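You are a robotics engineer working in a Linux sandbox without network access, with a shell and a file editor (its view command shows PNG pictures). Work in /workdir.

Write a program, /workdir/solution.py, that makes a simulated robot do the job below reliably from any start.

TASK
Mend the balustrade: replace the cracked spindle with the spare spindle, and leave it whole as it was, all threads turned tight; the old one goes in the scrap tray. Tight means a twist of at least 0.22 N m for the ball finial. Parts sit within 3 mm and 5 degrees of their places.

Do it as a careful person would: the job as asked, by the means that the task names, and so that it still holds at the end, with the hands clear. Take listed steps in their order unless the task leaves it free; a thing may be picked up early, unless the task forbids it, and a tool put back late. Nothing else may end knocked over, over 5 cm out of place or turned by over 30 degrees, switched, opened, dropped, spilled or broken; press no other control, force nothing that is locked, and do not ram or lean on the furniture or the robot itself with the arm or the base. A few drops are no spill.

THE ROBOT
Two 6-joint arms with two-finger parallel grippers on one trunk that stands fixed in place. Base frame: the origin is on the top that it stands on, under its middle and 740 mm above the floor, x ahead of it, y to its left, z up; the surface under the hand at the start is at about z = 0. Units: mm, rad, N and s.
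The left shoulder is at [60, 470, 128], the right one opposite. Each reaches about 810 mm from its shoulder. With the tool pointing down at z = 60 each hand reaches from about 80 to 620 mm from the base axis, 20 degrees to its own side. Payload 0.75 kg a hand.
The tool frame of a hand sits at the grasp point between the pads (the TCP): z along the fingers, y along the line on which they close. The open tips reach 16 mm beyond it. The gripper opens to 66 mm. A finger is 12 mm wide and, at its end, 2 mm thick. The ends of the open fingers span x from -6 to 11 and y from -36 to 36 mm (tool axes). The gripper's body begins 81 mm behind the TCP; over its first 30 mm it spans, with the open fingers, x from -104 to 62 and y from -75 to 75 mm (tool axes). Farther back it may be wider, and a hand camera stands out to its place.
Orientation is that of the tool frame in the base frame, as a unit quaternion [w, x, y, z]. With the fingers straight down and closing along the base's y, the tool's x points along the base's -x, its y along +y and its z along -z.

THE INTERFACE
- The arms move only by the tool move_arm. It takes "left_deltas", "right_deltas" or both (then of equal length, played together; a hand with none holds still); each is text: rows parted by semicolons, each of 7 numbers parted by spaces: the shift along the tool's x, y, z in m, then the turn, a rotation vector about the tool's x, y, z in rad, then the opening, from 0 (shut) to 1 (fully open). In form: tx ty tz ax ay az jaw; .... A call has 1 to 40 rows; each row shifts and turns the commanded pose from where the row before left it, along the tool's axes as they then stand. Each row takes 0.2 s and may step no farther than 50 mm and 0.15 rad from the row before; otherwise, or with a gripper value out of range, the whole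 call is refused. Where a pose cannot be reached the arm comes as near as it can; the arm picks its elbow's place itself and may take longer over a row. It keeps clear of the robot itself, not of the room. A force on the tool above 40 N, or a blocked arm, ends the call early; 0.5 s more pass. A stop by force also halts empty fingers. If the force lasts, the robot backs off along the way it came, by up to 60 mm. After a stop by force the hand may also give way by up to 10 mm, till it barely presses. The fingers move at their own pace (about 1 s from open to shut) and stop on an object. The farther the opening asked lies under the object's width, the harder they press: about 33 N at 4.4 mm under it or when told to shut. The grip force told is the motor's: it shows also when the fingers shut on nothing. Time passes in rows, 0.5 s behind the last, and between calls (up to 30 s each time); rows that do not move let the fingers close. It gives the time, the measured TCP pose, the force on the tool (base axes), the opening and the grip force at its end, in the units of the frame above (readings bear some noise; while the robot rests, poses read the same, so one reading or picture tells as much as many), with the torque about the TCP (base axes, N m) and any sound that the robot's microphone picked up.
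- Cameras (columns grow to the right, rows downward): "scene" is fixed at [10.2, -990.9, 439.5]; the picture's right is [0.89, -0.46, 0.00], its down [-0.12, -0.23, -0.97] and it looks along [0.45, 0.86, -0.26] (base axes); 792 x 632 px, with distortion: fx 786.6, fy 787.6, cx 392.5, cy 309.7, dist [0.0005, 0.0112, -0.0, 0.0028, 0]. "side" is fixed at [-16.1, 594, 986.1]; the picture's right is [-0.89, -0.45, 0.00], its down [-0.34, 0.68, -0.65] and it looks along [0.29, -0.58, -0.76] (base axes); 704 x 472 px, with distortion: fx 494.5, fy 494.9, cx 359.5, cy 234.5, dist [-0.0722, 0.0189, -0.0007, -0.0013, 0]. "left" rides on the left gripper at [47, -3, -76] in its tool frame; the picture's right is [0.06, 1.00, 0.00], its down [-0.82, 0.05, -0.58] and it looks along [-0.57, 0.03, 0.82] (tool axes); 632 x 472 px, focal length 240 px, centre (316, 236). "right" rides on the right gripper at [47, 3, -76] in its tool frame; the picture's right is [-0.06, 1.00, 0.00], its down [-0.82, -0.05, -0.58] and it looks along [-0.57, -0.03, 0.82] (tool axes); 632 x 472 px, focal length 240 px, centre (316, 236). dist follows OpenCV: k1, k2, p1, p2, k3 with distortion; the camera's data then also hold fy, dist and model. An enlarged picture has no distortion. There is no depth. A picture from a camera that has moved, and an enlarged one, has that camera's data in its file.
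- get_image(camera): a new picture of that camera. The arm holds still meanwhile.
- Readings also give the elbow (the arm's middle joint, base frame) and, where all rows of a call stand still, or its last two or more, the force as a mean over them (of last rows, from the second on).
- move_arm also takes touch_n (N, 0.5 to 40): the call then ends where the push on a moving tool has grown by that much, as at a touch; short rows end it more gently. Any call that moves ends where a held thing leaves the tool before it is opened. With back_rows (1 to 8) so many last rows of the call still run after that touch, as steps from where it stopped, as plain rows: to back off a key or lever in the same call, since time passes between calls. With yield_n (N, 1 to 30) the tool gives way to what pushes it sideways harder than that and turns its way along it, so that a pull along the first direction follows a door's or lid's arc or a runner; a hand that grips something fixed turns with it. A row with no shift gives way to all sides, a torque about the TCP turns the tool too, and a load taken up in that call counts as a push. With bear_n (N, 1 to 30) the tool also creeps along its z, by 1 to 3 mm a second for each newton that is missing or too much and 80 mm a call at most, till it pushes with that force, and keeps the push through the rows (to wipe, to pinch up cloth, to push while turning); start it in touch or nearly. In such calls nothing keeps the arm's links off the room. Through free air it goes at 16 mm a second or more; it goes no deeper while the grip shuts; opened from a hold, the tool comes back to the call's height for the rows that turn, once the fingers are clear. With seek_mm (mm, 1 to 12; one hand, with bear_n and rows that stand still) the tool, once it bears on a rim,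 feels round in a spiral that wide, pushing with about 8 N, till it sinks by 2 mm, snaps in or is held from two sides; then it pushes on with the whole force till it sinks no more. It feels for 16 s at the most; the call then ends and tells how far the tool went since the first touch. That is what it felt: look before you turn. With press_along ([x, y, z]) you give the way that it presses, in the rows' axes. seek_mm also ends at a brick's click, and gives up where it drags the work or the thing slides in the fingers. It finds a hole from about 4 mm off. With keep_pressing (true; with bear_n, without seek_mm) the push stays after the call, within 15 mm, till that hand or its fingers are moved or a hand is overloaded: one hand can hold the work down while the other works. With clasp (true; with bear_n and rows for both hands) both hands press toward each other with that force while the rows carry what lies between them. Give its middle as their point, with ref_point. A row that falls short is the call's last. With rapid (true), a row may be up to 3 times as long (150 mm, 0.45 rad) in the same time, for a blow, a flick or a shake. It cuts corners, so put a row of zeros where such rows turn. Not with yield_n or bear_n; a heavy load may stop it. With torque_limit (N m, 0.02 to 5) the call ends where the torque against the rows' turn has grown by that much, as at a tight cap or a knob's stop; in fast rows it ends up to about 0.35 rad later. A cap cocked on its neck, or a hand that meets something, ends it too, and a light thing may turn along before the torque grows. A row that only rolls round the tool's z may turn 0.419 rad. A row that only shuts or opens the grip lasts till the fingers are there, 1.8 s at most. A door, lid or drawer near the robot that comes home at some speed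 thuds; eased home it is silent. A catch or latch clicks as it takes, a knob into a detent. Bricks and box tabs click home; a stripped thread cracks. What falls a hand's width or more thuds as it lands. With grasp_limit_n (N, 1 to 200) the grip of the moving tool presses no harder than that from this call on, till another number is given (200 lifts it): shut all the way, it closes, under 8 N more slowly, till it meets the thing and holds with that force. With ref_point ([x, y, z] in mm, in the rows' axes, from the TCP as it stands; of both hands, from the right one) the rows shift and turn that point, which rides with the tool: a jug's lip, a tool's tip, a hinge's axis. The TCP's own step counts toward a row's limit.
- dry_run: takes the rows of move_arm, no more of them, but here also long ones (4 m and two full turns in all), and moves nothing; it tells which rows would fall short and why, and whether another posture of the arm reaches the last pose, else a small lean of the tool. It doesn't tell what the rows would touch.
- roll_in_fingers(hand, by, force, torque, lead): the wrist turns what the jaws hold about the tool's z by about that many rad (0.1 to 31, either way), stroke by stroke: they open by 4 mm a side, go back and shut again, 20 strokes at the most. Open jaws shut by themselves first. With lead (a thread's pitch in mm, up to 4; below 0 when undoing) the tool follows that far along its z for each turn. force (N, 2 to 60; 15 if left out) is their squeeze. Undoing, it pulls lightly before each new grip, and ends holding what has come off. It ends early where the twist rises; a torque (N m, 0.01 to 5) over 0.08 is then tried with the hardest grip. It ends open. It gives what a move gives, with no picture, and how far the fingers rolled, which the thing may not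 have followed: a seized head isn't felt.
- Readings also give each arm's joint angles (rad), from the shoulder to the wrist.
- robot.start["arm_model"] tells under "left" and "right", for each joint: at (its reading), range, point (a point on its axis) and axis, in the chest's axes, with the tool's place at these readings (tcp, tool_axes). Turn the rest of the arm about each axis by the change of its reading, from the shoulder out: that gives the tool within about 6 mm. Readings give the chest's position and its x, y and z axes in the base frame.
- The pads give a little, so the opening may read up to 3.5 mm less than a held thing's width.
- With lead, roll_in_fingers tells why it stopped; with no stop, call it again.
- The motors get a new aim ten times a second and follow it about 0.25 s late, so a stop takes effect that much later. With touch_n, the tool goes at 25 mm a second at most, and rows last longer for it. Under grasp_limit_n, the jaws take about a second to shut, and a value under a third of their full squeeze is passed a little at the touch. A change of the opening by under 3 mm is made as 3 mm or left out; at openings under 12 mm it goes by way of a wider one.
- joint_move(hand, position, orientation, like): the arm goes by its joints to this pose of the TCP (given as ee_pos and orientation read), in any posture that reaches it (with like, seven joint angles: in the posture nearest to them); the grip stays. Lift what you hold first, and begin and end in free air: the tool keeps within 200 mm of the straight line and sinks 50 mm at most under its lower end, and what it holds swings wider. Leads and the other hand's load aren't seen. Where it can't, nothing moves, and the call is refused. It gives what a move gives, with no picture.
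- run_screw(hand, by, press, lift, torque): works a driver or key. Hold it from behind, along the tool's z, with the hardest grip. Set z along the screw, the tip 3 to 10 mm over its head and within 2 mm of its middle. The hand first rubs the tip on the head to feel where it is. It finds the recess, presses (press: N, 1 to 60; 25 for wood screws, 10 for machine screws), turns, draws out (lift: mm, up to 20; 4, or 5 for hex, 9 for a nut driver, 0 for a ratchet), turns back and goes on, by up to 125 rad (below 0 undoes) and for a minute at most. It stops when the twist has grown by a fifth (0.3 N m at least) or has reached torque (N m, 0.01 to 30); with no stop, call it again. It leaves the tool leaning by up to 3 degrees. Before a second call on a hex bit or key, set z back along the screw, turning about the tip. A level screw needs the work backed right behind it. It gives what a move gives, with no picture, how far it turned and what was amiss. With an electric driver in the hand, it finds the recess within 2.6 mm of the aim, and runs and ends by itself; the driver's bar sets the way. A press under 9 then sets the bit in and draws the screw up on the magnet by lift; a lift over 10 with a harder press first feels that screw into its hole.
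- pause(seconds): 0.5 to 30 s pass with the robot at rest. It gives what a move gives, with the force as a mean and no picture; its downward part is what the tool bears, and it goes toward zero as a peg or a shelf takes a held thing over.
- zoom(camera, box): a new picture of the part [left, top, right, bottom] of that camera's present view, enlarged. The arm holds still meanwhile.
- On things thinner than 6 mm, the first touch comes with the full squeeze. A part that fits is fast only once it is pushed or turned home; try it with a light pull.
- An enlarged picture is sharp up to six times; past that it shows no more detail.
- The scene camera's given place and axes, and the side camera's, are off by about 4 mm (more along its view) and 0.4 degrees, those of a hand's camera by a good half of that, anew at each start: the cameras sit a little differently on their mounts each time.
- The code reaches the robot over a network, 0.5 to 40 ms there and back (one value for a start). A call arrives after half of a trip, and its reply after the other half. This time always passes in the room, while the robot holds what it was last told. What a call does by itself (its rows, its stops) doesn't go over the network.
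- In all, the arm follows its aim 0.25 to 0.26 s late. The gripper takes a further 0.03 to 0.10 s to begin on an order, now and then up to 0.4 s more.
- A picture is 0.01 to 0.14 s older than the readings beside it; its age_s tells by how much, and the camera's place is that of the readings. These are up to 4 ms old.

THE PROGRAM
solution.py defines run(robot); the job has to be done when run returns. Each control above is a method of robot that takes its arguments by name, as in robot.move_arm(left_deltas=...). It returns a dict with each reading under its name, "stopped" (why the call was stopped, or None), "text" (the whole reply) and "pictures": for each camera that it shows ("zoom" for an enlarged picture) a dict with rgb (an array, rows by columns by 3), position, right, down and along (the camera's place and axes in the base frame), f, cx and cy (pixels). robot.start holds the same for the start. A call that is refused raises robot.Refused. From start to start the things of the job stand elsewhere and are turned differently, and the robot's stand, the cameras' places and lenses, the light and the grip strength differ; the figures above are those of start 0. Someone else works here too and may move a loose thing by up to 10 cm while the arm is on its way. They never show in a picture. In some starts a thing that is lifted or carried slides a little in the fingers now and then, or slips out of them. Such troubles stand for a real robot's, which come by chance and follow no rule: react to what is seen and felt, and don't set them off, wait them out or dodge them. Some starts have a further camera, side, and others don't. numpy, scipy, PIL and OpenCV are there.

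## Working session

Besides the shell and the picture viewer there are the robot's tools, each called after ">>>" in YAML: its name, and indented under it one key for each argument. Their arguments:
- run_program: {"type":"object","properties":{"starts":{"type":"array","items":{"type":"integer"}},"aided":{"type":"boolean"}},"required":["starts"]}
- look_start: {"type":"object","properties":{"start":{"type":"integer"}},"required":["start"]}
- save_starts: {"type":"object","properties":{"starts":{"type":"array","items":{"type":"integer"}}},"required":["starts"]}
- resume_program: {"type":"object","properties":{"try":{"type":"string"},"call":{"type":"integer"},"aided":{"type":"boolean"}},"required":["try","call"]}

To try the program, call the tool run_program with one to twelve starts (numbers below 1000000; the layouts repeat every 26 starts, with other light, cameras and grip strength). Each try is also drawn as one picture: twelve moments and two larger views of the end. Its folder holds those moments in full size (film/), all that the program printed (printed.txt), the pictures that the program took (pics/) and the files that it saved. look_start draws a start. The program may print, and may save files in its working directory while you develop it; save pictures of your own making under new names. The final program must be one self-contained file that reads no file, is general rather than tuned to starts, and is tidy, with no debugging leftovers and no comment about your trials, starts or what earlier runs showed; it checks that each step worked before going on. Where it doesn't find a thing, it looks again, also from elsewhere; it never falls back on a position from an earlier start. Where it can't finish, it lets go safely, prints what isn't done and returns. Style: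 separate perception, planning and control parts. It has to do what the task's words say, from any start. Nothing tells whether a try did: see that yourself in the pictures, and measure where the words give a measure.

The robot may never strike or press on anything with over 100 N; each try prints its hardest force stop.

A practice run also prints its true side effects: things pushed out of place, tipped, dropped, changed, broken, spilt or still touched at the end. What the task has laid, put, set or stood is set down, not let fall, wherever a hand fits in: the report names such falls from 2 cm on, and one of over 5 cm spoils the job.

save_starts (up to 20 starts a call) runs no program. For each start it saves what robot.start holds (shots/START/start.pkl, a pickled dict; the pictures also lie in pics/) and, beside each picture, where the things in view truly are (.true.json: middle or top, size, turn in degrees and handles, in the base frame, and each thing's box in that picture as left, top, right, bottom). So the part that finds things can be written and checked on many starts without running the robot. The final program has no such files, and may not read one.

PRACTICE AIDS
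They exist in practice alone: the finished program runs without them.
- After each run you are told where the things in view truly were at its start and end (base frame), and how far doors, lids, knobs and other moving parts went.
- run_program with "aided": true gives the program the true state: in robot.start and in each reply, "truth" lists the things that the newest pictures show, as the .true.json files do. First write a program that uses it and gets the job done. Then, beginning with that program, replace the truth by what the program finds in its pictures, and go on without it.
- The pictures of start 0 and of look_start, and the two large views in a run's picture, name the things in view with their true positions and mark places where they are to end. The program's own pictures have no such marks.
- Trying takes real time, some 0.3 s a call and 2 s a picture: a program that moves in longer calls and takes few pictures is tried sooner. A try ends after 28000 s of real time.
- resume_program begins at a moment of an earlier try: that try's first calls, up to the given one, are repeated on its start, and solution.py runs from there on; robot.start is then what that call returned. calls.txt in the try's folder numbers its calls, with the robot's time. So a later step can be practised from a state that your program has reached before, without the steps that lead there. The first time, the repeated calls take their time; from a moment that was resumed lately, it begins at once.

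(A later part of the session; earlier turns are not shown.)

```bash
cd /workdir && cat src/g_plan.py src/e_scene.py
```

```text
# ======================================================================================
# Planning: poses of the hand, routes and places to set things down
# ======================================================================================

# The outline of the open hand in the tool's frame, layer by layer from the fingertips back, as (xs, ys, z).
HAND_LAYERS = (((-6, 11), (-36, 0, 36), 16), ((-25, 25), (-68, 0, 68), -55),
               ((-35, 0, 30, 62), (-75, -37, 0, 37, 75), -78),
               ((-118, -90, -60), (-30, 0, 30), -95), ((-122,), (-30, 0, 30), -130))
HAND_POINTS = np.array([[x, y, z] for xs, ys, z in HAND_LAYERS for x in xs for y in ys], float)
BODY_POINTS = np.array([[x, y, z] for xs, ys, z in HAND_LAYERS[2:]
                        for x in np.linspace(xs[0], xs[-1], 7) for y in np.linspace(ys[0], ys[-1], 11)])
FINGER_TIPS = np.array([[-2.1, 0, 16.5], [8.1, 0, 16.5], [-10, 0, -6], [14, 0, -14]])
TURNS = np.array([0, 40, -40, 80, -80, 120, -120, 160, -160]) * DEG


def hand_pose(position, facing, lean=0.0):
    """Fingers down, the camera looking along the heading `facing` and the fingers leaning that way too."""
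    return frame(position, rot_z(facing) @ rot([0, -lean, 0]) @ np.diag([-1.0, 1.0, -1.0]))


def facing_of(pose):
    return np.arctan2(-pose[1, 0], -pose[0, 0])


def raised(pose, height):
    return shifted(pose, UP * max(height - pose[2, 3], 0))


def backed(pose, distance):
    return pose @ frame((0, 0, -distance))


def upright(place, grip, facing):
    """The tool's pose that stands a held, round thing upright at a place."""
    tool = hand_pose((0, 0, 0), facing)
    tool = frame((0, 0, 0), turning((tool @ grip)[:3, 2], UP)) @ tool
    return shifted(tool, place - (tool @ grip)[:3, 3])


def swept_points(part=None, grip=np.eye(4)):
    """Points that outline the hand and its load, in the tool's frame."""
    if part is None:
        return HAND_POINTS
    corners = np.mgrid[:2, :2, :2].reshape(3, -1).T * np.ptp(part.hull, axis=0) + part.hull.min(0)
    ribs = [np.linspace(corners[a], corners[a | bit], 12) for a in range(8) for bit in (1, 2, 4) if not a & bit]
    return np.vstack([HAND_POINTS, apply(grip, np.vstack(ribs))])


def finger_ribs(gap):
    """Points closely spaced over both fingers, in the tool's frame."""
    ribs = np.vstack([np.linspace(a, b, 24) for hull in FINGER_HULLS for k, a in enumerate(hull) for b in hull[:k]])
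    return np.vstack([finger_points(ribs, side, gap) for side in (-1, 1)])


def drawn_in(hand, pose):
    """The pose, or one a little nearer to the shoulder that the hand reaches."""
    back = -rot_z(hand.bearing(pose[:3, 3]))[:, 0]
    return next(filter(hand.reaches, (shifted(pose, shift * back) for shift in (0, 12, 24, 36))), pose)


def way_out(hand, pose, height, lane):
    """Two poses that lead from a pose up to a height and, where one is given, aside to a lane along the rail."""
    top = raised(pose, height)
    if lane is None:
        return [top, top]
    aside = [lane - pose[0, 3], 0, 0]
    return [top if hand.reaches(top) else drawn_in(hand, shifted(pose, aside)), drawn_in(hand, shifted(top, aside))]


def route_cost(room, hand, poses):
    """What speaks against going through the poses: length, low stretches and crowding. Infinite for a collision."""
    way = [pose for start, end in zip(poses, poses[1:]) for pose in hand.line(start, end)]
    swept = np.array([apply(pose, swept_points(hand.load, hand.grip)) for pose in way])
    parts, unknown = room.clearances(swept)
    track = np.array(way)[:, :2, 3]
    under_way = np.min([np.linalg.norm(track - pose[:2, 3], axis=1) for pose in (poses[0], poses[-1])], 0) > 30
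    if np.any(parts[under_way] < 3):
        return np.inf
    is_low = (swept[1:, :len(HAND_POINTS), 2].min(1) < 145) | (swept[1:, :, 2].min(1) < 60)
    low = np.linalg.norm(np.diff(track, axis=0), axis=1) @ is_low
    crowding = np.sum(3 * np.maximum(20 - parts, 0) ** 2 + np.maximum(24 - unknown, 0) ** 2)
    return crowding + 15 * len(way) + max(low - 60, 0)


def plan_route(room, hand, end):
    """Poses that lead up, across and to above the end, as low and short as leaves room all the way."""
    start, least, best = hand.pose, np.inf, None
    for lift in np.arange(0, 330, 20.0):
        height = min(start[2, 3], end[2, 3]) + lift
        for lane in (None, -60, 60, -100, 100):
            poses = way_out(hand, start, height, lane) + way_out(hand, end, height, lane)[::-1]
            if hand.reaches(*(pose for pose in poses if not np.allclose(pose, start))):
                cost = route_cost(room, hand, [start, *poses, end]) + (0 if lane is None else 60)
                if cost < least:
                    least, best = cost, poses
        if least < 2 * lift + np.linalg.norm((end - start)[:2, 3]):
            break
    return best


def plan_lookout(room, hand, place, height, facing):
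    """A pose to look at a place from: above it, or as near to that as the arm reaches with room around it."""
    points, back = swept_points(hand.load, hand.grip), -rot_z(hand.bearing(place))[:, 0]
    poses = [hand_pose(place * [1, 1, 0] + (height + lift) * UP + shift * back + [ahead, 0, 0], facing)
             for shift in range(0, 500, 20) for lift, ahead in ((0, 0), (50, 0), (0, 80), (100, 0))]
    return next((pose for pose in poses if hand.reaches(pose) and room.clearance(apply(pose, points)) > 15), hand.pose)


def plan_parking(room, hand, part, grip, near):
    """The tool's pose for setting a held finial or rail on the table near a place, with room to take it from above.

    A finial that cannot be stood up from this grip is laid where there is room for a slanting one."""
    points, places, options = swept_points(part, grip), room.free_places(), []
    if isinstance(part, Rail):
        tools = [frame(axes=rot_z(heading(part.pose) + turn)) @ inverse(grip) for turn in TURNS / 2]
    elif tilt(grip) > 125 * DEG:
        tools = [upright(np.zeros(3), grip, hand.bearing(near) + turn) for turn in TURNS]
    else:
        tools = [hand_pose((BALL_RADIUS + 1.5) * UP, hand.bearing(near) + turn) for turn in TURNS[3:5]]
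        points = np.vstack([points @ rot([0, lean * DEG, 0]) for lean in (-48, 0, 48)])
    places = places[np.linalg.norm((places - near)[:, :2], axis=1) < 400]
    for rank, tool in enumerate(tools):
        plumb = hand_pose(tool[:3, 3], facing_of(tool))
        room_left = room.clearance(places[:, None] + np.vstack([apply(tool, points), apply(plumb, HAND_POINTS)]))
        score = np.minimum(room_left, 40) - 0.06 * np.linalg.norm((places - near)[:, :2], axis=1) - 1.5 * rank
        options += [(score[k], places[k], tool, plumb) for k in np.flatnonzero(room_left > 10)]
    for _, place, tool, plumb in sorted(options, key=lambda option: -option[0]):
        if hand.reaches(*(raised(shifted(pose, place), height) for height in (230, 0) for pose in (plumb, tool))):
            return shifted(tool, place)
    return None


def list_beds(room, hand, near, count=12):
    """Free stretches of the table in the hand's reach, the nearest first, as poses whose y runs along them."""
    places, line = room.free_places()[::3], np.outer(np.linspace(-70, 70, 8), [0, 1, 0])
    beds = (frame(place, rot_z(turn)) for place in places[np.argsort(np.linalg.norm(places - near, axis=1))]
            for turn in (0, 90 * DEG))
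    beds = (bed for bed in beds
            if room.clearance(apply(bed, line)) > 45 and hand.reaches(hand_pose(bed[:3, 3] + 200 * UP, 0)))
    return [bed for _, bed in zip(range(count), beds)]


def plan_laying(room, hand, beds):
    """Poses that set a held spindle's lower tip on one of the beds and let it swing down flat along the bed's y."""
    foot, head = apply(hand.grip, [-TENON * UP, HEAD * UP])
    tip = foot if foot[2] > head[2] - 15 else head
    length, backward = np.linalg.norm(tip), tip[0] > 0
    slant = np.clip(38 * DEG - np.arctan2(abs(tip[0]), tip[2]), 0, 34 * DEG)
    offsets = length - (TENON + HEAD) / 2 - np.array([0, 12, 24])
    ends = [hand_pose(apply(bed, [0, side * offset, 18]), heading(bed) + side * (90 if backward else -90) * DEG,
                      -lean if backward else lean)
            for bed in beds for lean in (slant, slant / 2) for offset in offsets for side in (-1, 1)]
    end = roomiest(room, reachable(hand, ends, 110), BODY_POINTS)
    if end is None:
        return None
    ahead = rot_z(facing_of(end))[:, 0] * (1 if backward else -1)
    flat = np.arcsin(14 / length)
    steep = max(np.arcsin(-(end[:3, :3] @ tip)[2] / length), flat)
    return [shifted(end, length * ((np.cos(slope) - np.cos(flat)) * ahead + (np.sin(slope) - np.sin(flat)) * UP))
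            for slope in np.linspace(steep, flat, 6)]


def slanting_grasps(part, height, leans, way=-1):
    """Poses that take a lying, round thing at a height along its axis.

    The fingers lean toward its foot or, if the way is 1, toward its head."""
    point, floor = apply(part.pose, height * UP), apply(part.pose, part.hull)[:, 2].min()
    toward = np.arctan2(way * part.pose[1, 2], way * part.pose[0, 2])
    poses = [hand_pose(point, toward + np.pi * (lean < 0), lean * DEG) for lean in leans]
    too_deep = [max(floor, 0) + 2 - apply(pose, FINGER_TIPS)[:, 2].min() for pose in poses]
    return [backed(pose, max(depth, 0) / -pose[2, 2]) for pose, depth in zip(poses, too_deep)]


def rolled(part, grasps):
    """Tiers of a lying spindle's grasps, turned ever farther about its axis to keep off what stands beside it."""
    return [[shifted(part.pose @ frame(axes=rot_z(side * roll)) @ inverse(part.pose) @ pose, 8 * np.sin(roll) * UP)
             for pose in grasps for side in (-1, 1) if roll or side > 0] for roll in (0, 14 * DEG, 28 * DEG)]


def list_grasps(hand, part):
    """Tiers of the hand's poses that take a part, the best first."""
    bearing = hand.bearing(part.place)
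    if isinstance(part, Rail):
        return [[part.pose @ hand_pose(19.5 * UP, hand.inward() + turn) for turn in (0, np.pi) if not part.lies]]
    if isinstance(part, Finial):
        if part.lies:
            *slanting, straight = slanting_grasps(part, BALL_HEIGHT, (48, 42, -38, 0))
            return [slanting + [straight @ frame(axes=rot_z(turn * DEG)) for turn in (0, 180, 35, -35, 145, -145)]]
        ball = part.place + BALL_HEIGHT * UP
        if part.seated:
            return [[backed(hand_pose(ball, -np.sign(part.place[1]) * 90 * DEG), 2)]]
        return [[backed(hand_pose(ball, bearing + turn, lean * DEG), 2) for lean in leans for turn in TURNS]
                for leans in ([0], [30, -35])]
    sound = part.shapes[0].stuff == 'pale'
    if part.lies:
        leans = (-32, 45, -25, 35) if sound else (-15, 15, -1, 0, 30)
        by_collar, by_belly = (slanting_grasps(part, height, leans) for height in (COLLAR, BELLY))
        from_foot = [pose for height in (BELLY, HEEL) for pose in slanting_grasps(part, height, (-20, 20, -35, 40), 1)]
        return rolled(part, by_collar + by_belly * (not sound)) + rolled(part, from_foot + by_belly * sound)
    collar = apply(part.pose, COLLAR * UP)
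    if part.leans and part.seated:
        return [[hand_pose(collar + 5 * UP, hand.inward() + turn) for turn in (0, np.pi)]]
    straight = [hand_pose(collar + 2 * UP, bearing + turn) for turn in TURNS]
    return [straight * sound + [backed(hand_pose(collar, bearing, lean * DEG), 4) for lean in range(14, 36, 2)]]


def reachable(hand, poses, hover=40.0):
    return [pose for pose in poses if hand.reaches(pose, backed(pose, 40), shifted(pose, hover * UP))]


def roomiest(room, poses, points=HAND_POINTS):
    """Of poses in the order of preference, the one with the most room around it."""
    scores = [min(room.clearance(apply(pose, points), 4), 35) - 8 * k / len(poses) for k, pose in enumerate(poses)]
    return poses[int(np.argmax(scores))] if poses else None


def plan_grasp(room, hand, part, tried):
    """The best grasp in the hand's reach, or None, and the opening for it: narrower where the fingers lack room."""
    def brushings(poses, gap):
        ribs = finger_ribs(gap)
        return [room.brushing(apply(pose, ribs)) for pose in poses]

    body = np.vstack([BODY_POINTS, BODY_POINTS - 20 * UP, BODY_POINTS - 40 * UP])
    tiers = [reachable(hand, [pose for pose in tier if room.clearances(apply(pose, body), 4)[0] > 4])
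             for tier in list_grasps(hand, part)]
    untried = [[pose for pose in tier if all(apart(pose, other) > 12 for other in tried)] for tier in tiers]
    if any(untried) or isinstance(part, Rail) and part.dropped:
        tiers = untried
    wide, narrow = part.width + 24, part.width + 13
    grasps = tiers[np.argmin([min(brushings(tier, narrow), default=np.inf) + 40 * k for k, tier in enumerate(tiers)])]
    gap = wide if 0 in brushings(grasps, wide) else narrow
    costs = brushings(grasps, gap)
    return roomiest(room, [pose for pose, cost in zip(grasps, costs) if cost <= 1.2 * min(costs)]), gap


def plan_drag(room, hand, rail):
    """A pose, or None, with shut fingertips on a loose rail, and the stroke that frees it or tips it off its side."""
    away = max(heading(rail.pose) + np.array([0, np.pi]),
               key=lambda way: room.clearance(rail.place + 70 * rot_z(way)[:, :1].T))
    height = apply(rail.pose, rail.hull)[:, 2].max()
    spots = apply(rail.pose, [[0, y, 8] for y in SEATS[1:3]]) * [1, 1, 0] + height * UP
    poses = [backed(hand_pose(spot, away + np.pi * (lean > 0), lean * DEG), 16)
             for lean in (25, -25, 40) for spot in spots]
    poses = [pose for pose in reachable(hand, poses) if room.clearances(apply(pose, BODY_POINTS), 4)[0] > 4]
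    return roomiest(room, poses, BODY_POINTS), rot_z(away)[:, 0] * (-30 if rail.lies else 70)


# ======================================================================================
# Perception: keeping track of the scene
# ======================================================================================


class Room:
    """A map of the table in the work frame: where bare top has been seen, and how tall things are elsewhere."""
    CELL, REACH, TALL = 5.0, 750.0, 285.0
    LEVELS = np.array([0.0, 28.0, 46.0, 100.0, 150.0, 184.0])

    def __init__(self):
        line = spaced(-self.REACH, self.REACH, self.CELL)
        self.spots = np.stack([*np.meshgrid(line, line), np.zeros((len(line), len(line)))], -1)
        self.bare = np.zeros(self.spots.shape[:2], bool)
        self.bodies = self.to_parts = self.to_unknown = None

    def learn(self, sight):
        near = np.linalg.norm(self.spots - sight.camera[:3, 3], axis=-1) < 2 * sight.camera[2, 3]
        self.bare[near] |= sight.likeness('table', self.spots[near]) > 0.3

    def cells(self, points):
        return np.clip((points[..., :2] + self.REACH) / self.CELL, 0, len(self.bare) - 1).astype(np.int32)

    def cover(self, points, margin):
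        mask, outline = np.zeros(self.bare.shape, np.uint8), cv2.convexHull(self.cells(points))
        cv2.fillConvexPoly(mask, outline, 1)
        return cv2.polylines(mask, [outline], True, 1, 1 + int(2 * margin / self.CELL)) > 0

    def furnish(self, bodies, keep_out):
        """Work out how far each cell is from unknown ground and, level by level, from any taller part."""
        unknown = cv2.morphologyEx(np.uint8(~self.bare), cv2.MORPH_OPEN, np.ones((4, 4), np.uint8)) > 0
        heights = np.zeros(unknown.shape)
        for hull in (apply(body.pose, shape.hull()) for body in bodies for shape in body.shapes):
            heights = np.maximum(heights, self.cover(hull, 0) * hull[:, 2].max())
            shade = unknown & self.cover(hull, 25)
            heights, unknown = np.maximum(heights, 10 * shade), unknown & ~shade
        for hull in keep_out:
            unknown |= self.cover(hull, 0)
        maps = [cv2.distanceTransform(np.uint8(free), cv2.DIST_L2, 5)
                for free in (~unknown, *(heights <= level for level in self.LEVELS))]
        maps = np.minimum(maps, len(heights)) * self.CELL
        self.bodies, self.to_unknown, self.to_parts = bodies, maps[0], maps[1:]

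    def clearances(self, points, headroom=10.0):
        """The least level distance of each set of points from parts, and from unknown ground, which counts as tall."""
        column, row = np.moveaxis(self.cells(points), -1, 0)
        level = np.maximum(np.searchsorted(self.LEVELS, points[..., 2] - headroom) - 1, 0)
        unknown = np.where(points[..., 2] > self.TALL + headroom, np.inf, self.to_unknown[row, column])
        return self.to_parts[level, row, column].min(-1), unknown.min(-1)

    def clearance(self, points, headroom=10.0):
        return np.minimum(*self.clearances(points, headroom))

    def brushing(self, points, margin=4.0):
        """By how much in all the points lie under the table's top or within a margin of the parts' bounding boxes."""
        total = np.maximum(-points[:, 2], 0).sum()
        for body in self.bodies:
            local = apply(inverse(body.pose), points)
            for hull in (shape.hull() for shape in body.shapes):
                outside = np.linalg.norm(local - np.clip(local, hull.min(0), hull.max(0)), axis=1)
                total += np.maximum(margin - outside, 0).sum()
        return total

    def free_places(self):
        return self.spots[::2, ::2][np.minimum(self.to_parts[0], self.to_unknown)[::2, ::2] > 25]


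def is_home(part):
    """Whether both ends of a seated part are where they belong."""
    ends = [[0, y, 0] for y in POSTS] if isinstance(part, Rail) else np.zeros((1, 3))
    miss = np.abs(apply(part.pose, ends) - apply(part.seat, ends))
    return bool(np.all(miss < [2.5, 2.5, {Rail: 2, Finial: 3, Spindle: 4}[type(part)]])
                and np.allclose(part.seat[:3, 3], part.home[:3, 3]) and not part.leans)


def rail_evidence(sight, pose, others):
    """From -2 (the rail is not there) over 0 (an end is out of sight) to 2 (both ends and any holes show).

    Its long edges and its row of holes alone would also fit one hole further on."""
    flat = tilt(pose) < 45 * DEG

    def wooden(sight, reach):
        patch = np.array([[x, reach + y, 16 if flat else 8] for x in (-9, -3, 3, 9) for y in (-2, 2)])
        points = apply(pose, [patch, patch * [1, -1, 1]])
        return np.mean(sight.likeness('wood', points) - sight.likeness('table', points), axis=1)

    holes = sight.likeness('wood', apply(pose, [[0, y, 16] for y in (*POSTS, *SEATS)]))
    if flat and holes.mean() > 0 or wooden(sight.past(others), 180).max() > 1:
        return -2
    return wooden(sight, 158).min()


def measure_grip(sight, part, tool, grip, others):
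    """How a part sits in the fingers; it may have slid, or swung about the line on which they close."""
    pivot = frame(inverse(grip)[:3, 3], tool[:3, :3])
    spreads = {Finial: spread((3, 0.6, 2), 0), Rail: spread((3, 0.6, 2), (1, 3, 1)),
               Spindle: spread((2, 0.6, 2), (1, 5, 0))}[type(part)]

    def fitted(guess, reaches=(8, 5, 3, 3)):
        return refine([sight], Body(part.shapes, guess), others, spreads, reaches, pivot)

    pose, fit = fitted(tool @ grip)
    rivals = [fitted(shifted(tool @ grip, -slide * UP)) for slide in (-6, 6, 12, 18) if fit.share < 0.85]
    swings = {Finial: [0], Rail: range(-40, 41, 8), Spindle: range(-104, 105, 8)}[type(part)]
    rivals += [fitted(tool @ frame(axes=rot([0, swing * DEG, 0])) @ grip, (20, 12, 6, 3, 3))
               for swing in swings if fit.share < 0.7]
    better = [rival for rival in rivals if rival[1].matched > 28 and rival[1].support > 1.1 * fit.support]
    pose, fit = max(better, key=lambda rival: rival[1].support, default=(pose, fit))
    return inverse(tool) @ pose if fit.share > 0.55 and fit.matched > 20 else grip


class Scene:
    """What is known about the parts, kept up to date from the hands' pictures."""

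    def __init__(self):
        self.frame = Part('balustrade', FRAME, seated=True)
        self.rail = Rail('rail', RAIL, frame((0, 0, POST_TOP)), seated=True)
        self.finials = [Finial('finial', FINIAL, frame((0, y, RAIL_TOP)), seated=True) for y in POSTS]
        self.spindles = [Spindle('spindle', spindle('pale'), frame((0, y, BASE_TOP)), seated=True) for y in SEATS]
        self.spare, self.cracked = Spindle('spare spindle', spindle('pale')), None
        self.block = Container('block with the spare', BLOCK + spindle('pale', BLOCK_TOP), np.pi / 2)
        self.tray = Container('tray', TRAY, np.pi)
        self.parts = [self.frame, self.rail, *self.finials, *self.spindles]
        for part in self.spindles:
            part.measured = False
        self.room, self.keep_out, self.hint = Room(), [], None

    def others(self, *left_out):
        return [part for part in self.parts if part not in left_out]

    def add(self, part):
        self.parts = self.others(part) + [part]

    def lose(self, part):
        """Give up a part's pose. It may have fallen into the nearer of its last seat and its home."""
        part.seat = min(part.seat, part.home, key=lambda seat: np.linalg.norm(seat[:2, 3] - part.place[:2]))
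        part.seated, part.measured, part.dropped = False, False, True
        self.parts = self.others(part)

    def room_without(self, part, reserved=()):
        self.room.furnish([*self.others(part), *reserved], self.keep_out)
        return self.room

    def place_tool(self, hand, view, reading):
        """Find where a picture was taken from, and let the arm learn from it."""
        expected = hand.calibration.true(reading)
        tool, covariance, fit = locate_tool(view, hand.mount, expected, hand.calibration.doubt(reading), self.parts)
        if fit.share < 0.5 or fit.matched < 60:
            return expected
        hand.calibration.learn(reading, tool, covariance)
        return tool

    def sight(self, hand, view, tool):
        sight = Sight(view, tool @ hand.mount, hand.table)
        self.room.learn(sight)
        return sight

    def look(self, hand):
        view = hand.snap()
        hide_fingers(view, hand.mount, hand.gap)
        return self.sight(hand, view, self.place_tool(hand, view, hand.reading))

    def tie(self, hand, shots):
        """From a first round of (view, reading), learn the hand's camera and where the balustrade stands."""
        hand.mount = fit_mount([view for view, _ in shots], CAMERA_MOUNTS[hand.side], hand.gap)
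        for view, _ in shots:
            hide_fingers(view, hand.mount, hand.gap)
        hand.table = table_tone([(view, reading @ hand.mount) for view, reading in shots])
        whole, doubt = FRAME + [Box([0, 0, POST_TOP + 8], [32, 336, 16], 'wood')], np.diag(spread(10, 2) ** 2)
        guesses, fits = [], []
        for k, (view, reading) in enumerate(shots):
            sight = Sight(view, reading @ hand.mount, hand.table)
            guesses += [(*found, k) for found in search(sight, whole, (270, 0), 300, np.eye(4), 2 * np.pi)]
        for _, pose, k in sorted(guesses, key=lambda guess: -guess[0])[:6]:
            view, reading = shots[k]
            tool, _, fit = locate_tool(view, hand.mount, inverse(pose) @ reading, doubt, self.parts)
            fits.append((fit.support * fit.share, k, tool))
        quality, k, tool = max(fits, key=lambda fit: fit[0], default=(0, 0, None))
        if quality < 60:
            return False
        axes = rot_z(heading(tool @ inverse(shots[k][1])))
        place = frame((tool[:3, 3] - axes @ shots[k][1][:3, 3]) * [1, 1, 0], axes)
        hand.calibration = Calibration(hand.kinematics, place)
        hand.calibration.learn(shots[k][1], tool, np.diag(spread(2, 0.5) ** 2))
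        for view, reading in shots[k:] + shots[:k]:
            self.place_tool(hand, view, reading)
        self.keep_out = [apply(hand.calibration.base(), ROBOT_GROUND)]
        return True

    def match(self, sight, part, pose, spreads, reaches=(14, 8, 5, 3, 3), strict=False):
        """Fit a resting part from a guess at its pose. Gives the pose and its support.

        The support is 0 if the part is not there or, when strict, if the picture leaves its place in doubt."""
        pivot = frame(part.middle, rot_z(heading(pose)))
        pose, fit = refine([sight], Body(part.shapes, pose), self.others(part), spreads, reaches, pivot)
        doubt = np.max(np.sqrt(fit.covariance.diagonal()[:2]) * spreads[:2])
        if fit.share < 0.55 or fit.matched < 15 or strict and doubt > 1:
            return pose, 0
        if part is self.rail and rail_evidence(sight, pose, self.others(part)) < (0.4 if strict else -0.6):
            return pose, 0
        return pose, fit.support

    def leeway(self, part, shift, turn):
        """How far a resting part may be from a guess: one that has fallen may lie askew."""
        if part.dropped:
            return spread((shift, shift, 2.5), (turn, 0 if isinstance(part, Rail) else turn, turn))
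        return spread((shift, shift, 1.0), (0, 0, turn if part.stand[1] else 0))

    def settle_on(self, part, pose):
        """Take a measured pose as the part's, keeping track of which of its like ends is which."""
        if part.stand[1]:
            turn = heading(part.pose) - heading(pose)
            pose = pose @ frame(axes=rot_z(turn - wrapped(turn, part.stand[1])))
        part.pose = pose if part.dropped else shifted(pose, -pose[2, 3] * UP)
        self.add(part)

    def spot(self, sights, part, centre, radius):
        """Find a loose part near a place. The likeliest guess is kept as a hint for a closer look."""
        tall = [Body([shape], other.pose) for other in self.others(part) for shape in other.shapes
                if apply(other.pose, shape.hull())[:, 2].max() > 40]
        guesses = [(score, pose, sight) for sight in (sight.past(tall) for sight in sights) for rest in part.rests()
                   for score, pose in search(sight, part.shapes, centre, radius, *rest) if score > 0.2]
        guesses, found = sorted(guesses, key=lambda guess: -guess[0])[:8], []
        self.hint = guesses[0][1] if guesses and guesses[0][0] > 0.35 else None
        for score, pose, sight in guesses:
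            pose, support = self.match(sight, part, pose, self.leeway(part, 8, 5), strict=True)
            if support:
                found.append((score * support, pose))
        if found:
            self.settle_on(part, max(found, key=lambda option: option[0])[1])
        return bool(found)

    def spot_seated(self, sight, part):
        """Look whether a part sits in or on its seat, and measure how.

        A rail may sit one hole further on; a spindle may lean on a neighbour, its tenon in the mouth of the hole."""
        play = 0.6 if isinstance(part, Finial) else 1.5
        spreads, offsets = spread((play, play, 5), 0), [(0, 0, 0), (0, 0, 8)]
        if isinstance(part, Rail):
            spreads, offsets = spread((play, play, 5), (2, 1, 1)), [(0, 0, 0), (0, 0, 12), (0, 0, 24)]
            offsets += [(0, side * (SEATS[1] - SEATS[0]), 4) for side in (-1, 1)]
        fits = [self.match(sight, part, shifted(part.seat, offset), spreads) for offset in offsets]
        if isinstance(part, Spindle):
            leaning = [part.seat @ frame((0, 4 * side, 8), rot([-side * 25 * DEG, 0, 0])) for side in (-1, 1)]
            leaning = [self.match(sight, part, pose, spread(2, (5, 3, 0))) for pose in leaning]
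            fits += [(pose, support) for pose, support in leaning if tilt(pose) > LEANING]
        fits = [(support, pose) for pose, support in fits if support and pose[2, 3] > part.seat[2, 3] - 4]
        if fits:
            part.pose, part.seated, part.dropped = max(fits, key=lambda fit: fit[0])[1], True, False
            self.add(part)
        return bool(fits)

    def confirm(self, sight, part):
        """Check that a loose part is about where it is thought to be, and correct its place."""
        pose, support = self.match(sight, part, part.pose, self.leeway(part, 3, 2), (8, 5, 3, 3))
        if support:
            self.settle_on(part, pose)
        return bool(support)

    def refresh(self, sight, load):
        """Follow the loose parts in view, and tell whether one of them has been moved."""
        moved = False
        for part in self.others(load):
            before = part.place
            in_view = sight.view.sees(sight.view.project(sight.camera, apply(part.pose, part.hull))).mean() > 0.7
            near = np.linalg.norm((part.place - sight.camera[:3, 3])[:2]) < 300
            if part.seated or not (in_view and near):
                continue
            if not self.match(sight, part, part.pose, self.leeway(part, 3, 2))[1]:
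                moved |= self.spot([sight], part, before, 130) and np.linalg.norm(part.place - before) > 8
        return moved

    def check_load(self, hand):
        """Look at the load and correct how it sits in the fingers."""
        sight, part = self.look(hand), hand.load
        tool = sight.camera @ inverse(hand.mount)
        hand.grip = measure_grip(sight, part, tool, hand.grip, self.others(part))
        part.pose = tool @ hand.grip
        return sight

    def greyness(self, sight, part):
        """From -2 for a sound, pale spindle to 2 for a weathered, cracked one."""
        points = apply(part.pose, np.outer(np.arange(20, 100, 4), UP))
        return np.mean(sight.likeness('grey', points) - sight.likeness('pale', points))
```

```bash
cd /workdir && cat src/h_arm.py src/c_models.py && cat show.sh
```

```text
# ======================================================================================
# Control
# ======================================================================================


class Trouble(Exception):
    """A step did not work."""


class Lost(Trouble):
    """A part is no longer where it was thought to be."""

    def __init__(self, part, reason):
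        super().__init__(f'the {part.name} {reason}')
        self.part = part


# Which parts of the pose (shift x, y, z, turn x, y, z) a move corrects from the readings.
FREE, BLIND = np.ones(6), np.zeros(6)
GUIDED, STEERED = np.array([1, 1, 0, 1, 1, 1]), np.array([1, 1, 0, 0, 0, 1])


class Arm:
    """Moves one tool to true poses in the work frame, in spite of its joints' friction."""
    FULL_GAP = 66.0

    def __init__(self, robot, side):
        self.robot, self.side, self.sign = robot, side, 1 if side == 'left' else -1
        chest = frame(robot.start['chest position'], np.array(robot.start['chest axes']).T)
        self.kinematics = Kinematics(robot.start['arm_model'][side], chest)
        self.calibration = Calibration(self.kinematics, np.eye(4))
        self.opening, self.squeeze = self.FULL_GAP, 200
        self.lead, self.roughness = np.zeros(6), np.ones(6)
        self.note(robot.start)
        self.aimed = self.reading

    def note(self, reply):
        w, *xyz = reply[f'{self.side}_orientation']
        self.reading = frame(reply[f'{self.side}_ee_pos'], Rotation.from_quat([*xyz, w]).as_matrix())
        self.gap = reply[f'{self.side}_finger_gap']
        self.push, self.torque = reply[f'{self.side}_ft_force'][2], reply[f'{self.side}_moment'][2]
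        self.stopped = reply['stopped']

    @property
    def pose(self):
        return self.calibration.true(self.reading)

    def angles(self, reading):
        return self.kinematics.solve(reading, False)

    def reaches(self, *poses):
        return all(self.kinematics.solve(self.calibration.aim(pose)) is not None for pose in poses)

    def shoulder(self):
        return apply(self.calibration.base(), self.kinematics.shoulder)

    def bearing(self, point):
        """The heading from the shoulder to a point: facing that way, the wrist is in the middle of its range."""
        away = point - self.shoulder()
        return np.arctan2(away[1], away[0])

    def inward(self):
        """The heading along the rail that leads away from this arm."""
        return np.copysign(90 * DEG, self.bearing(np.zeros(3)))

    def between(self, start, end, pace):
        """Readings along a straight line, turning the way that the wrist allows."""
        roll = self.angles(end)[5] - self.angles(start)[5]
        roll *= np.sign(self.kinematics.axes[5] @ self.kinematics.home[:3, 2])
        swing = rotvec(end[:3, :3] @ rot_z(-roll) @ start[:3, :3].T)
        shift = end[:3, 3] - start[:3, 3]
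        turn = np.linalg.norm(swing + roll * start[:3, 2]) + 0.3 * np.linalg.norm(swing)
        count = int(np.ceil(max(np.linalg.norm(shift) / pace, turn / 0.11, 1e-6)))
        return [frame(start[:3, 3] + share * shift, rot(share * swing) @ start[:3, :3] @ rot_z(share * roll))
                for share in np.arange(1, count + 1) / count]

    def line(self, start, end):
        """Roughly the poses that a move between two poses passes."""
        base = self.calibration.base()
        return [base @ pose for pose in self.between(inverse(base) @ start, inverse(base) @ end, 15)]

    def friction(self, reading):
        """By how much each joint trails its command; the shoulder's friction grows with its load."""
        stretch = np.linalg.norm(reading[:2, 3] - self.kinematics.shoulder[:2])
        return self.roughness * [3.5, np.clip(0.04 * stretch - 7, 4, 14), 5.5, 1.2, 1.2, 4.0] / 1000

    def command(self, reading):
        """What the motors are told for the arm to stand at this reading."""
        return nudged(reading, self.kinematics.jacobian(self.angles(reading)) @ (self.lead * self.friction(reading)))

    def row(self, step=np.eye(4)):
        numbers = [*step[:3, 3] / 1000, *rotvec(step[:3, :3]), self.opening / self.FULL_GAP]
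        return ' '.join(f'{number:.6f}' for number in numbers)

    def play(self, rows, **options):
        for first in range(0, len(rows), 40):
            deltas = {f'{self.side}_deltas': '; '.join(rows[first:first + 40])}
            self.note(self.robot.move_arm(**deltas, grasp_limit_n=self.squeeze, **options))
            if self.stopped:
                self.lead, self.aimed = np.zeros(6), self.reading
                return

    def move(self, *poses, pace=30.0, mode=FREE):
        """Go through the poses in straight lines, at `pace` mm a row."""
        last = nudged(self.aimed, mode * difference(self.reading, self.aimed))
        rows, told, start = [], self.command(last), self.angles(last)
        for pose in poses:
            for reading in self.between(last, self.calibration.aim(pose), pace):
                self.lead = np.clip(self.lead + (self.angles(reading) - self.angles(last)) / 0.0025, -1, 1)
                rows.append(self.row(inverse(told) @ self.command(reading)))
                last, told = reading, self.command(reading)
        self.aimed = last
        self.play(rows + [self.row()] * (len(rows) > 2))
        if self.stopped:
            raise Trouble(f'the {self.side} arm was stopped: {self.stopped}')
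        if mode is FREE and np.abs(self.angles(last) - start).max() < 0.06:
            short = (self.angles(last) - self.angles(self.reading)) * self.lead * (np.abs(self.lead) > 0.9)
            growth = 1 + 0.12 * np.clip(short / self.friction(last), -1, 1)
            self.roughness = np.clip(self.roughness * growth, 0.6, 1.8)

    def miss(self, pose):
        """How far the tool is from a pose, in mm and degrees."""
        step = difference(pose, self.pose)
        return np.linalg.norm(step[:3]), np.linalg.norm(step[3:]) / DEG

    def settle(self, pose, within=(2.0, 0.8), tries=4):
        """Correct the tool's pose in free air until it is near enough."""
        for _ in range(tries):
            if np.all(np.less(self.miss(pose), within)):
                return
            self.move(pose, pace=15)

    def approach(self, pose, distances=(16, 9, 5, 2, 0)):
        """Close in along the fingers in short steps, so that the joints keep turning one way."""
        for distance in distances:
            self.move(backed(pose, distance), pace=12)

    def sink(self, start, depth, mode=GUIDED, force=4.0):
        """Go down from a pose in short steps, until the tool meets something or is told to be `depth` lower."""
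        heights, idle = [self.pose[2, 3]] * 5, self.push
        for count, step in enumerate(np.arange(2.0, depth + 1, 2)):
            self.move(shifted(start, -step * UP), pace=4, mode=mode)
            heights.append(self.pose[2, 3])
            pressing = self.push - idle > force and heights[-3] - heights[-1] < 1.5
            if count and pressing or count > 3 and heights[-6] - heights[-1] < 2:
                return

    def set_jaws(self, opening, squeeze=200):
        self.opening, self.squeeze = opening, squeeze
        self.play([self.row()] * 3)

    def twist(self, angle, rise=0.0, step=0.35, **options):
        """Turn the downward tool anticlockwise about its own axis while it rises."""
        count = int(np.ceil(abs(angle) / step))
        self.aimed = self.aimed @ frame((0, 0, -rise), rot_z(-angle))
        self.play([self.row(frame((0, 0, -rise / count), rot_z(-angle / count)))] * count, **options)


class Hand(Arm):
    """An arm with its camera and what it holds."""

    def __init__(self, robot, side):
        self.load, self.grip = None, np.eye(4)
        self.mount, self.table = CAMERA_MOUNTS[side], np.zeros(3)
        super().__init__(robot, side)

    def snap(self):
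        return View(self.robot.get_image(camera=self.side)['pictures'][self.side])

    def play(self, rows, **options):
        super().play(rows, **options)
        if self.load:
            self.load.pose = self.pose @ self.grip
        if self.load and self.gap < 0.6 * self.load.width:
            part, self.load = self.load, None
            raise Lost(part, 'slipped out of the fingers')

    def take(self, part, squeeze=200):
        self.set_jaws(0, squeeze)
        if not -6 < self.gap - part.width < 4:
            self.set_jaws(min(part.width + 24, self.FULL_GAP))
            raise Lost(part, 'did not come between the fingers')
        part.measured = False
        self.load, self.grip = part, inverse(self.pose) @ part.pose

    def holds_aslant(self):
        return self.grip[2, 2] > -np.cos(12 * DEG)

    def let_go(self):
        part, self.load = self.load, None
        self.set_jaws(part.width + 20)

    def back_off(self, height=45.0):
        self.move(shifted(self.pose, height * UP), pace=15)

    def ease_off(self):
        """Stop pressing, and come up a little the way the tool went down."""
        self.move(shifted(self.calibration.true(self.aimed), 12 * UP), pace=5, mode=BLIND)

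    def rise(self, height):
        """Draw the load straight up, pulling harder step by step if it sticks."""
        start = self.pose
        for step in (*range(4, int(height), 6), height, height):
            if self.pose[2, 3] < start[2, 3] + step - 3:
                self.move(shifted(start, min(step, self.pose[2, 3] - start[2, 3] + 8) * UP), pace=6)
        self.settle(shifted(start, height * UP), (3, 1.5), 3)
        if self.pose[2, 3] < start[2, 3] + height - 6:
            raise Trouble(f'the {self.load.name} is stuck')

    def comes_up(self, force=8.0):
        """Try the load with a light pull that grows step by step, and ease off again if it is fast."""
        before, aimed = self.pose, self.calibration.true(self.aimed)
        for height in (2, 4, 6):
            self.move(shifted(before, height * UP), pace=1.5, mode=BLIND)
            if self.pose[2, 3] > before[2, 3] + 1.5:
                return True
            if self.push < -force:
                break
        self.move(aimed, pace=3, mode=BLIND)
        return False

# ======================================================================================
# Perception: the gripper and the parts of the job
# ======================================================================================

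CAMERA_MOUNTS = {'left': frame((47.4, -2.8, -76.7), rot((-0.4904, -0.4618, 1.4594))),
                 'right': frame((47.1, 2.9, -76.5), rot((-0.4691, -0.4979, 1.5748)))}
# Straight edges of the finger on the tool's +y side, from its gripping face: tip, far side, back.
FINGER_EDGES = np.array([[[5.8, 0.15, 16.4], [-1.2, 0.0, 15.95]],
                         [[-4.1, 0.66, 10.0], [-23.6, 6.06, -44.0]],
                         [[9.1, 4.5, 10.2], [15.45, 18.26, -21.2]]])
FINGER_HULLS = (np.array([[8.1, 0, 16.5], [-2.1, 0, 16.5], [8, 2, 16.5], [-29.7, 7.5, -61], [-25.7, 8, -71],
                          [22.3, 33, -55], [21.3, 6, -47]]),
                np.array([[x, y, z] for x, z in ((21.3, -46), (29.3, -49), (33.3, -56), (29.3, -69), (-20.7, -69))
                          for y in (6, 38)]))


def finger_points(points, side, gap):
    return points * [1, side, 1] + [0, side * gap / 2, 0]


def hide_fingers(view, mount, gap):
    """Mark the pixels that the hand's own fingers cover."""
    for side in (-1, 1):
        for hull in FINGER_HULLS:
            pixels = view.project(mount, finger_points(hull, side, gap))
            cv2.fillConvexPoly(view.blind, cv2.convexHull(np.round(pixels).astype(np.int32)), 1)
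    view.blind = cv2.dilate(view.blind, np.ones((5, 5), np.uint8))


def fit_mount(views, mount, gap):
    """Where a hand's camera truly sits on its tool, from the edges of the fingers."""
    scale = spread(2.2, 0.2)

    def edges(view, camera, _):
        points, ahead, inside = [], [], []
        for side in (-1, 1):
            for start, end in FINGER_EDGES:
                share = spaced(0, 1, 1.2 / np.linalg.norm(end - start))[:, None]
                points.append(finger_points(start + share * (end - start), side, gap))
                ahead.append(finger_points(start + (share + 0.01) * (end - start), side, gap))
                inside.append(finger_points(np.tile([6, 4, -10], (len(share), 1)), side, gap))
        pixels, ahead, inside = (view.project(camera, np.vstack(p)) for p in (points, ahead, inside))
        across = unit(ahead - pixels)[:, ::-1] * [1, -1]
        across *= np.sign(np.sum(across * (pixels - inside), 1))[:, None]
        return np.zeros(len(pixels), int), np.vstack(points), pixels, across, np.tile([0, 0, -0.8], (len(pixels), 1))

    def layout(values):
        return [nudged(mount, values * scale)] * len(views), [Body([], np.eye(4))]

    fit = fit_outlines(views, layout, 6, (30, 14, 6, 3, 3), edges=edges)
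    return nudged(mount, fit.values * scale)


# The sizes of the parts. A spindle's heights count from the shoulder above its lower tenon.
BASE_TOP, POST_TOP, RAIL_TOP, STUD_TOP = 22.0, 122.0, 138.0, 148.0
POSTS, SEATS = (-145.0, 145.0), (-87.0, -29.0, 29.0, 87.0)
BALL_HEIGHT, BALL_RADIUS = 26.3, 17.1
TENON, HEEL, BELLY, COLLAR, HEAD = 13.0, 6.0, 30.0, 93.0, 111.0
BLOCK_TOP, TRAY_FLOOR = 26.0, 4.0
LEANING = 12 * DEG
SPINDLE_PROFILE = [(-13, 5), (0, 5), (0, 10.5), (11, 10.5), (15, 6.5), (30, 11), (66, 6), (77, 6), (82, 9), (86, 6),
                   (88, 9.5), (99, 9.5), (99, 5), (108, 5), (111, 2.8)]

FRAME = [Box([20, 0, 11], [100, 350, 22], 'wood'),
         *(Box([24.8, y, 16.75], [48, 39, 33.5], 'pale') for y in (-184.8, 184.8)),
         *(Box([0, y, z], [27, 27, 22], 'wood', False) for y in POSTS for z in (33, 111)),
         *(Lathe([0, y, 0], [(44, 12), (100, 12)], 'wood', False) for y in POSTS),
         *(Lathe([0, y, 0], [(POST_TOP, 4), (STUD_TOP, 4)], 'brass', False) for y in POSTS)]
RAIL = [Box([0, 0, 8], [32, 336, 16], 'wood'), *(Hole([0, y, 16], 5.55) for y in SEATS),
        *(Hole([0, y, 16], 4.55) for y in POSTS)]
FINIAL = [Ball([0, 0, BALL_HEIGHT], BALL_RADIUS, 'dark'), Lathe([0, 0, 0], [(0, 13.3), (8, 13.3), (10, 11)], 'dark')]
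BLOCK = [Box([0, 0, 13], [70, 70, 26], 'pale')]
TRAY = [Box([0, 0, 2], [120, 200, 4], 'red'),
        *(Box([x, 0, 16.5], [3, 200, 33], 'red') for x in (-58.5, 58.5)),
        *(Box([0, y, 16.5], [120, 3, 33], 'red') for y in (-98.5, 98.5))]
# The ground under the robot's own column, which leans back from the origin of its base frame.
ROBOT_GROUND = np.array([[x, y, 0] for x in (-405, 45) for y in (-45, 45)])


def spindle(stuff, foot=0.0):
    return [Lathe([0, 0, foot], SPINDLE_PROFILE, stuff)]


def lying(middle, height, slope):
    """The pose of a round thing that lies on its side."""
    return frame((0, -middle, height), rot([(slope - 90) * DEG, 0, 0]))


def on_table_or_base(*rests):
    return [(shifted(pose, level * UP), period) for pose, period in rests for level in (0, BASE_TOP)]


class Part(Body):
    """A thing of the job, with what is known of its state.

    `stand` and `falls` are its ways to rest on a level top, as (pose, the turn after which its looks repeat).
    A part is seated while a hole or a stud holds it in place; `seat` is where that is or last was."""
    stand, falls, width = (np.eye(4), 0.0), (), 0.0

    def __init__(self, name, shapes, home=np.eye(4), seated=False):
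        super().__init__(shapes, home, measured=seated)
        self.name, self.home, self.seat = name, home, home
        self.seated, self.dropped = seated, False

    @property
    def place(self):
        return self.pose[:3, 3]

    @property
    def hull(self):
        return np.vstack([shape.hull() for shape in self.shapes])

    @property
    def middle(self):
        return (self.hull.min(0) + self.hull.max(0)) / 2

    @property
    def lies(self):
        return tilt(self.pose) > 45 * DEG

    @property
    def leans(self):
        return LEANING < tilt(self.pose) and not self.lies

    def rests(self):
        return self.falls if self.dropped else [self.stand]


class Container(Part):
    def __init__(self, name, shapes, period):
        super().__init__(name, shapes)
        self.stand = (np.eye(4), period)


class Rail(Part):
    stand, width = (np.eye(4), np.pi), 32.0
    falls = [*on_table_or_base(stand), (frame((-8, 0, 16), rot([0, 90 * DEG, 0])), np.pi)]


class Finial(Part):
    falls, width = on_table_or_base(Part.stand, (lying(21, 13.1, 9), 2 * np.pi)), 34.0


class Spindle(Part):
    falls, width = on_table_or_base((lying(49, 10.5, 0), 2 * np.pi), (frame(TENON * UP), 0.0)), 19.0
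show () 
{ 
    awk -v a=$2 -v b=$3 '{n=substr($1,2)+0} n>=a&&n<=b' runs/$1/log.txt | grep -v -E "refine|search|locate|TROUBLE in (discard|pick|take)|>> (pick_up|recover|find)|twisted|  mv " | sed -E 's/ +/ /g; s/; the commanded pose is now the measured one//' | cut -c1-${4:-190};
    echo
}
brief () 
{ 
    awk -v a=$2 '{n=substr($1,2)+0} n>=a' runs/$1/log.txt | grep -E "INJECT|spot .* True|spot_seated .* True|confirm|took|TROUBLE in (fit|take|disc)|>> (drag|fit_|take_off|discard)|CALL.*(force|left the)" | sed -E 's/ +/ /g; s/CALL move_arm \{[^}]*\}//' | cut -c1-165 | head -$3
}
```

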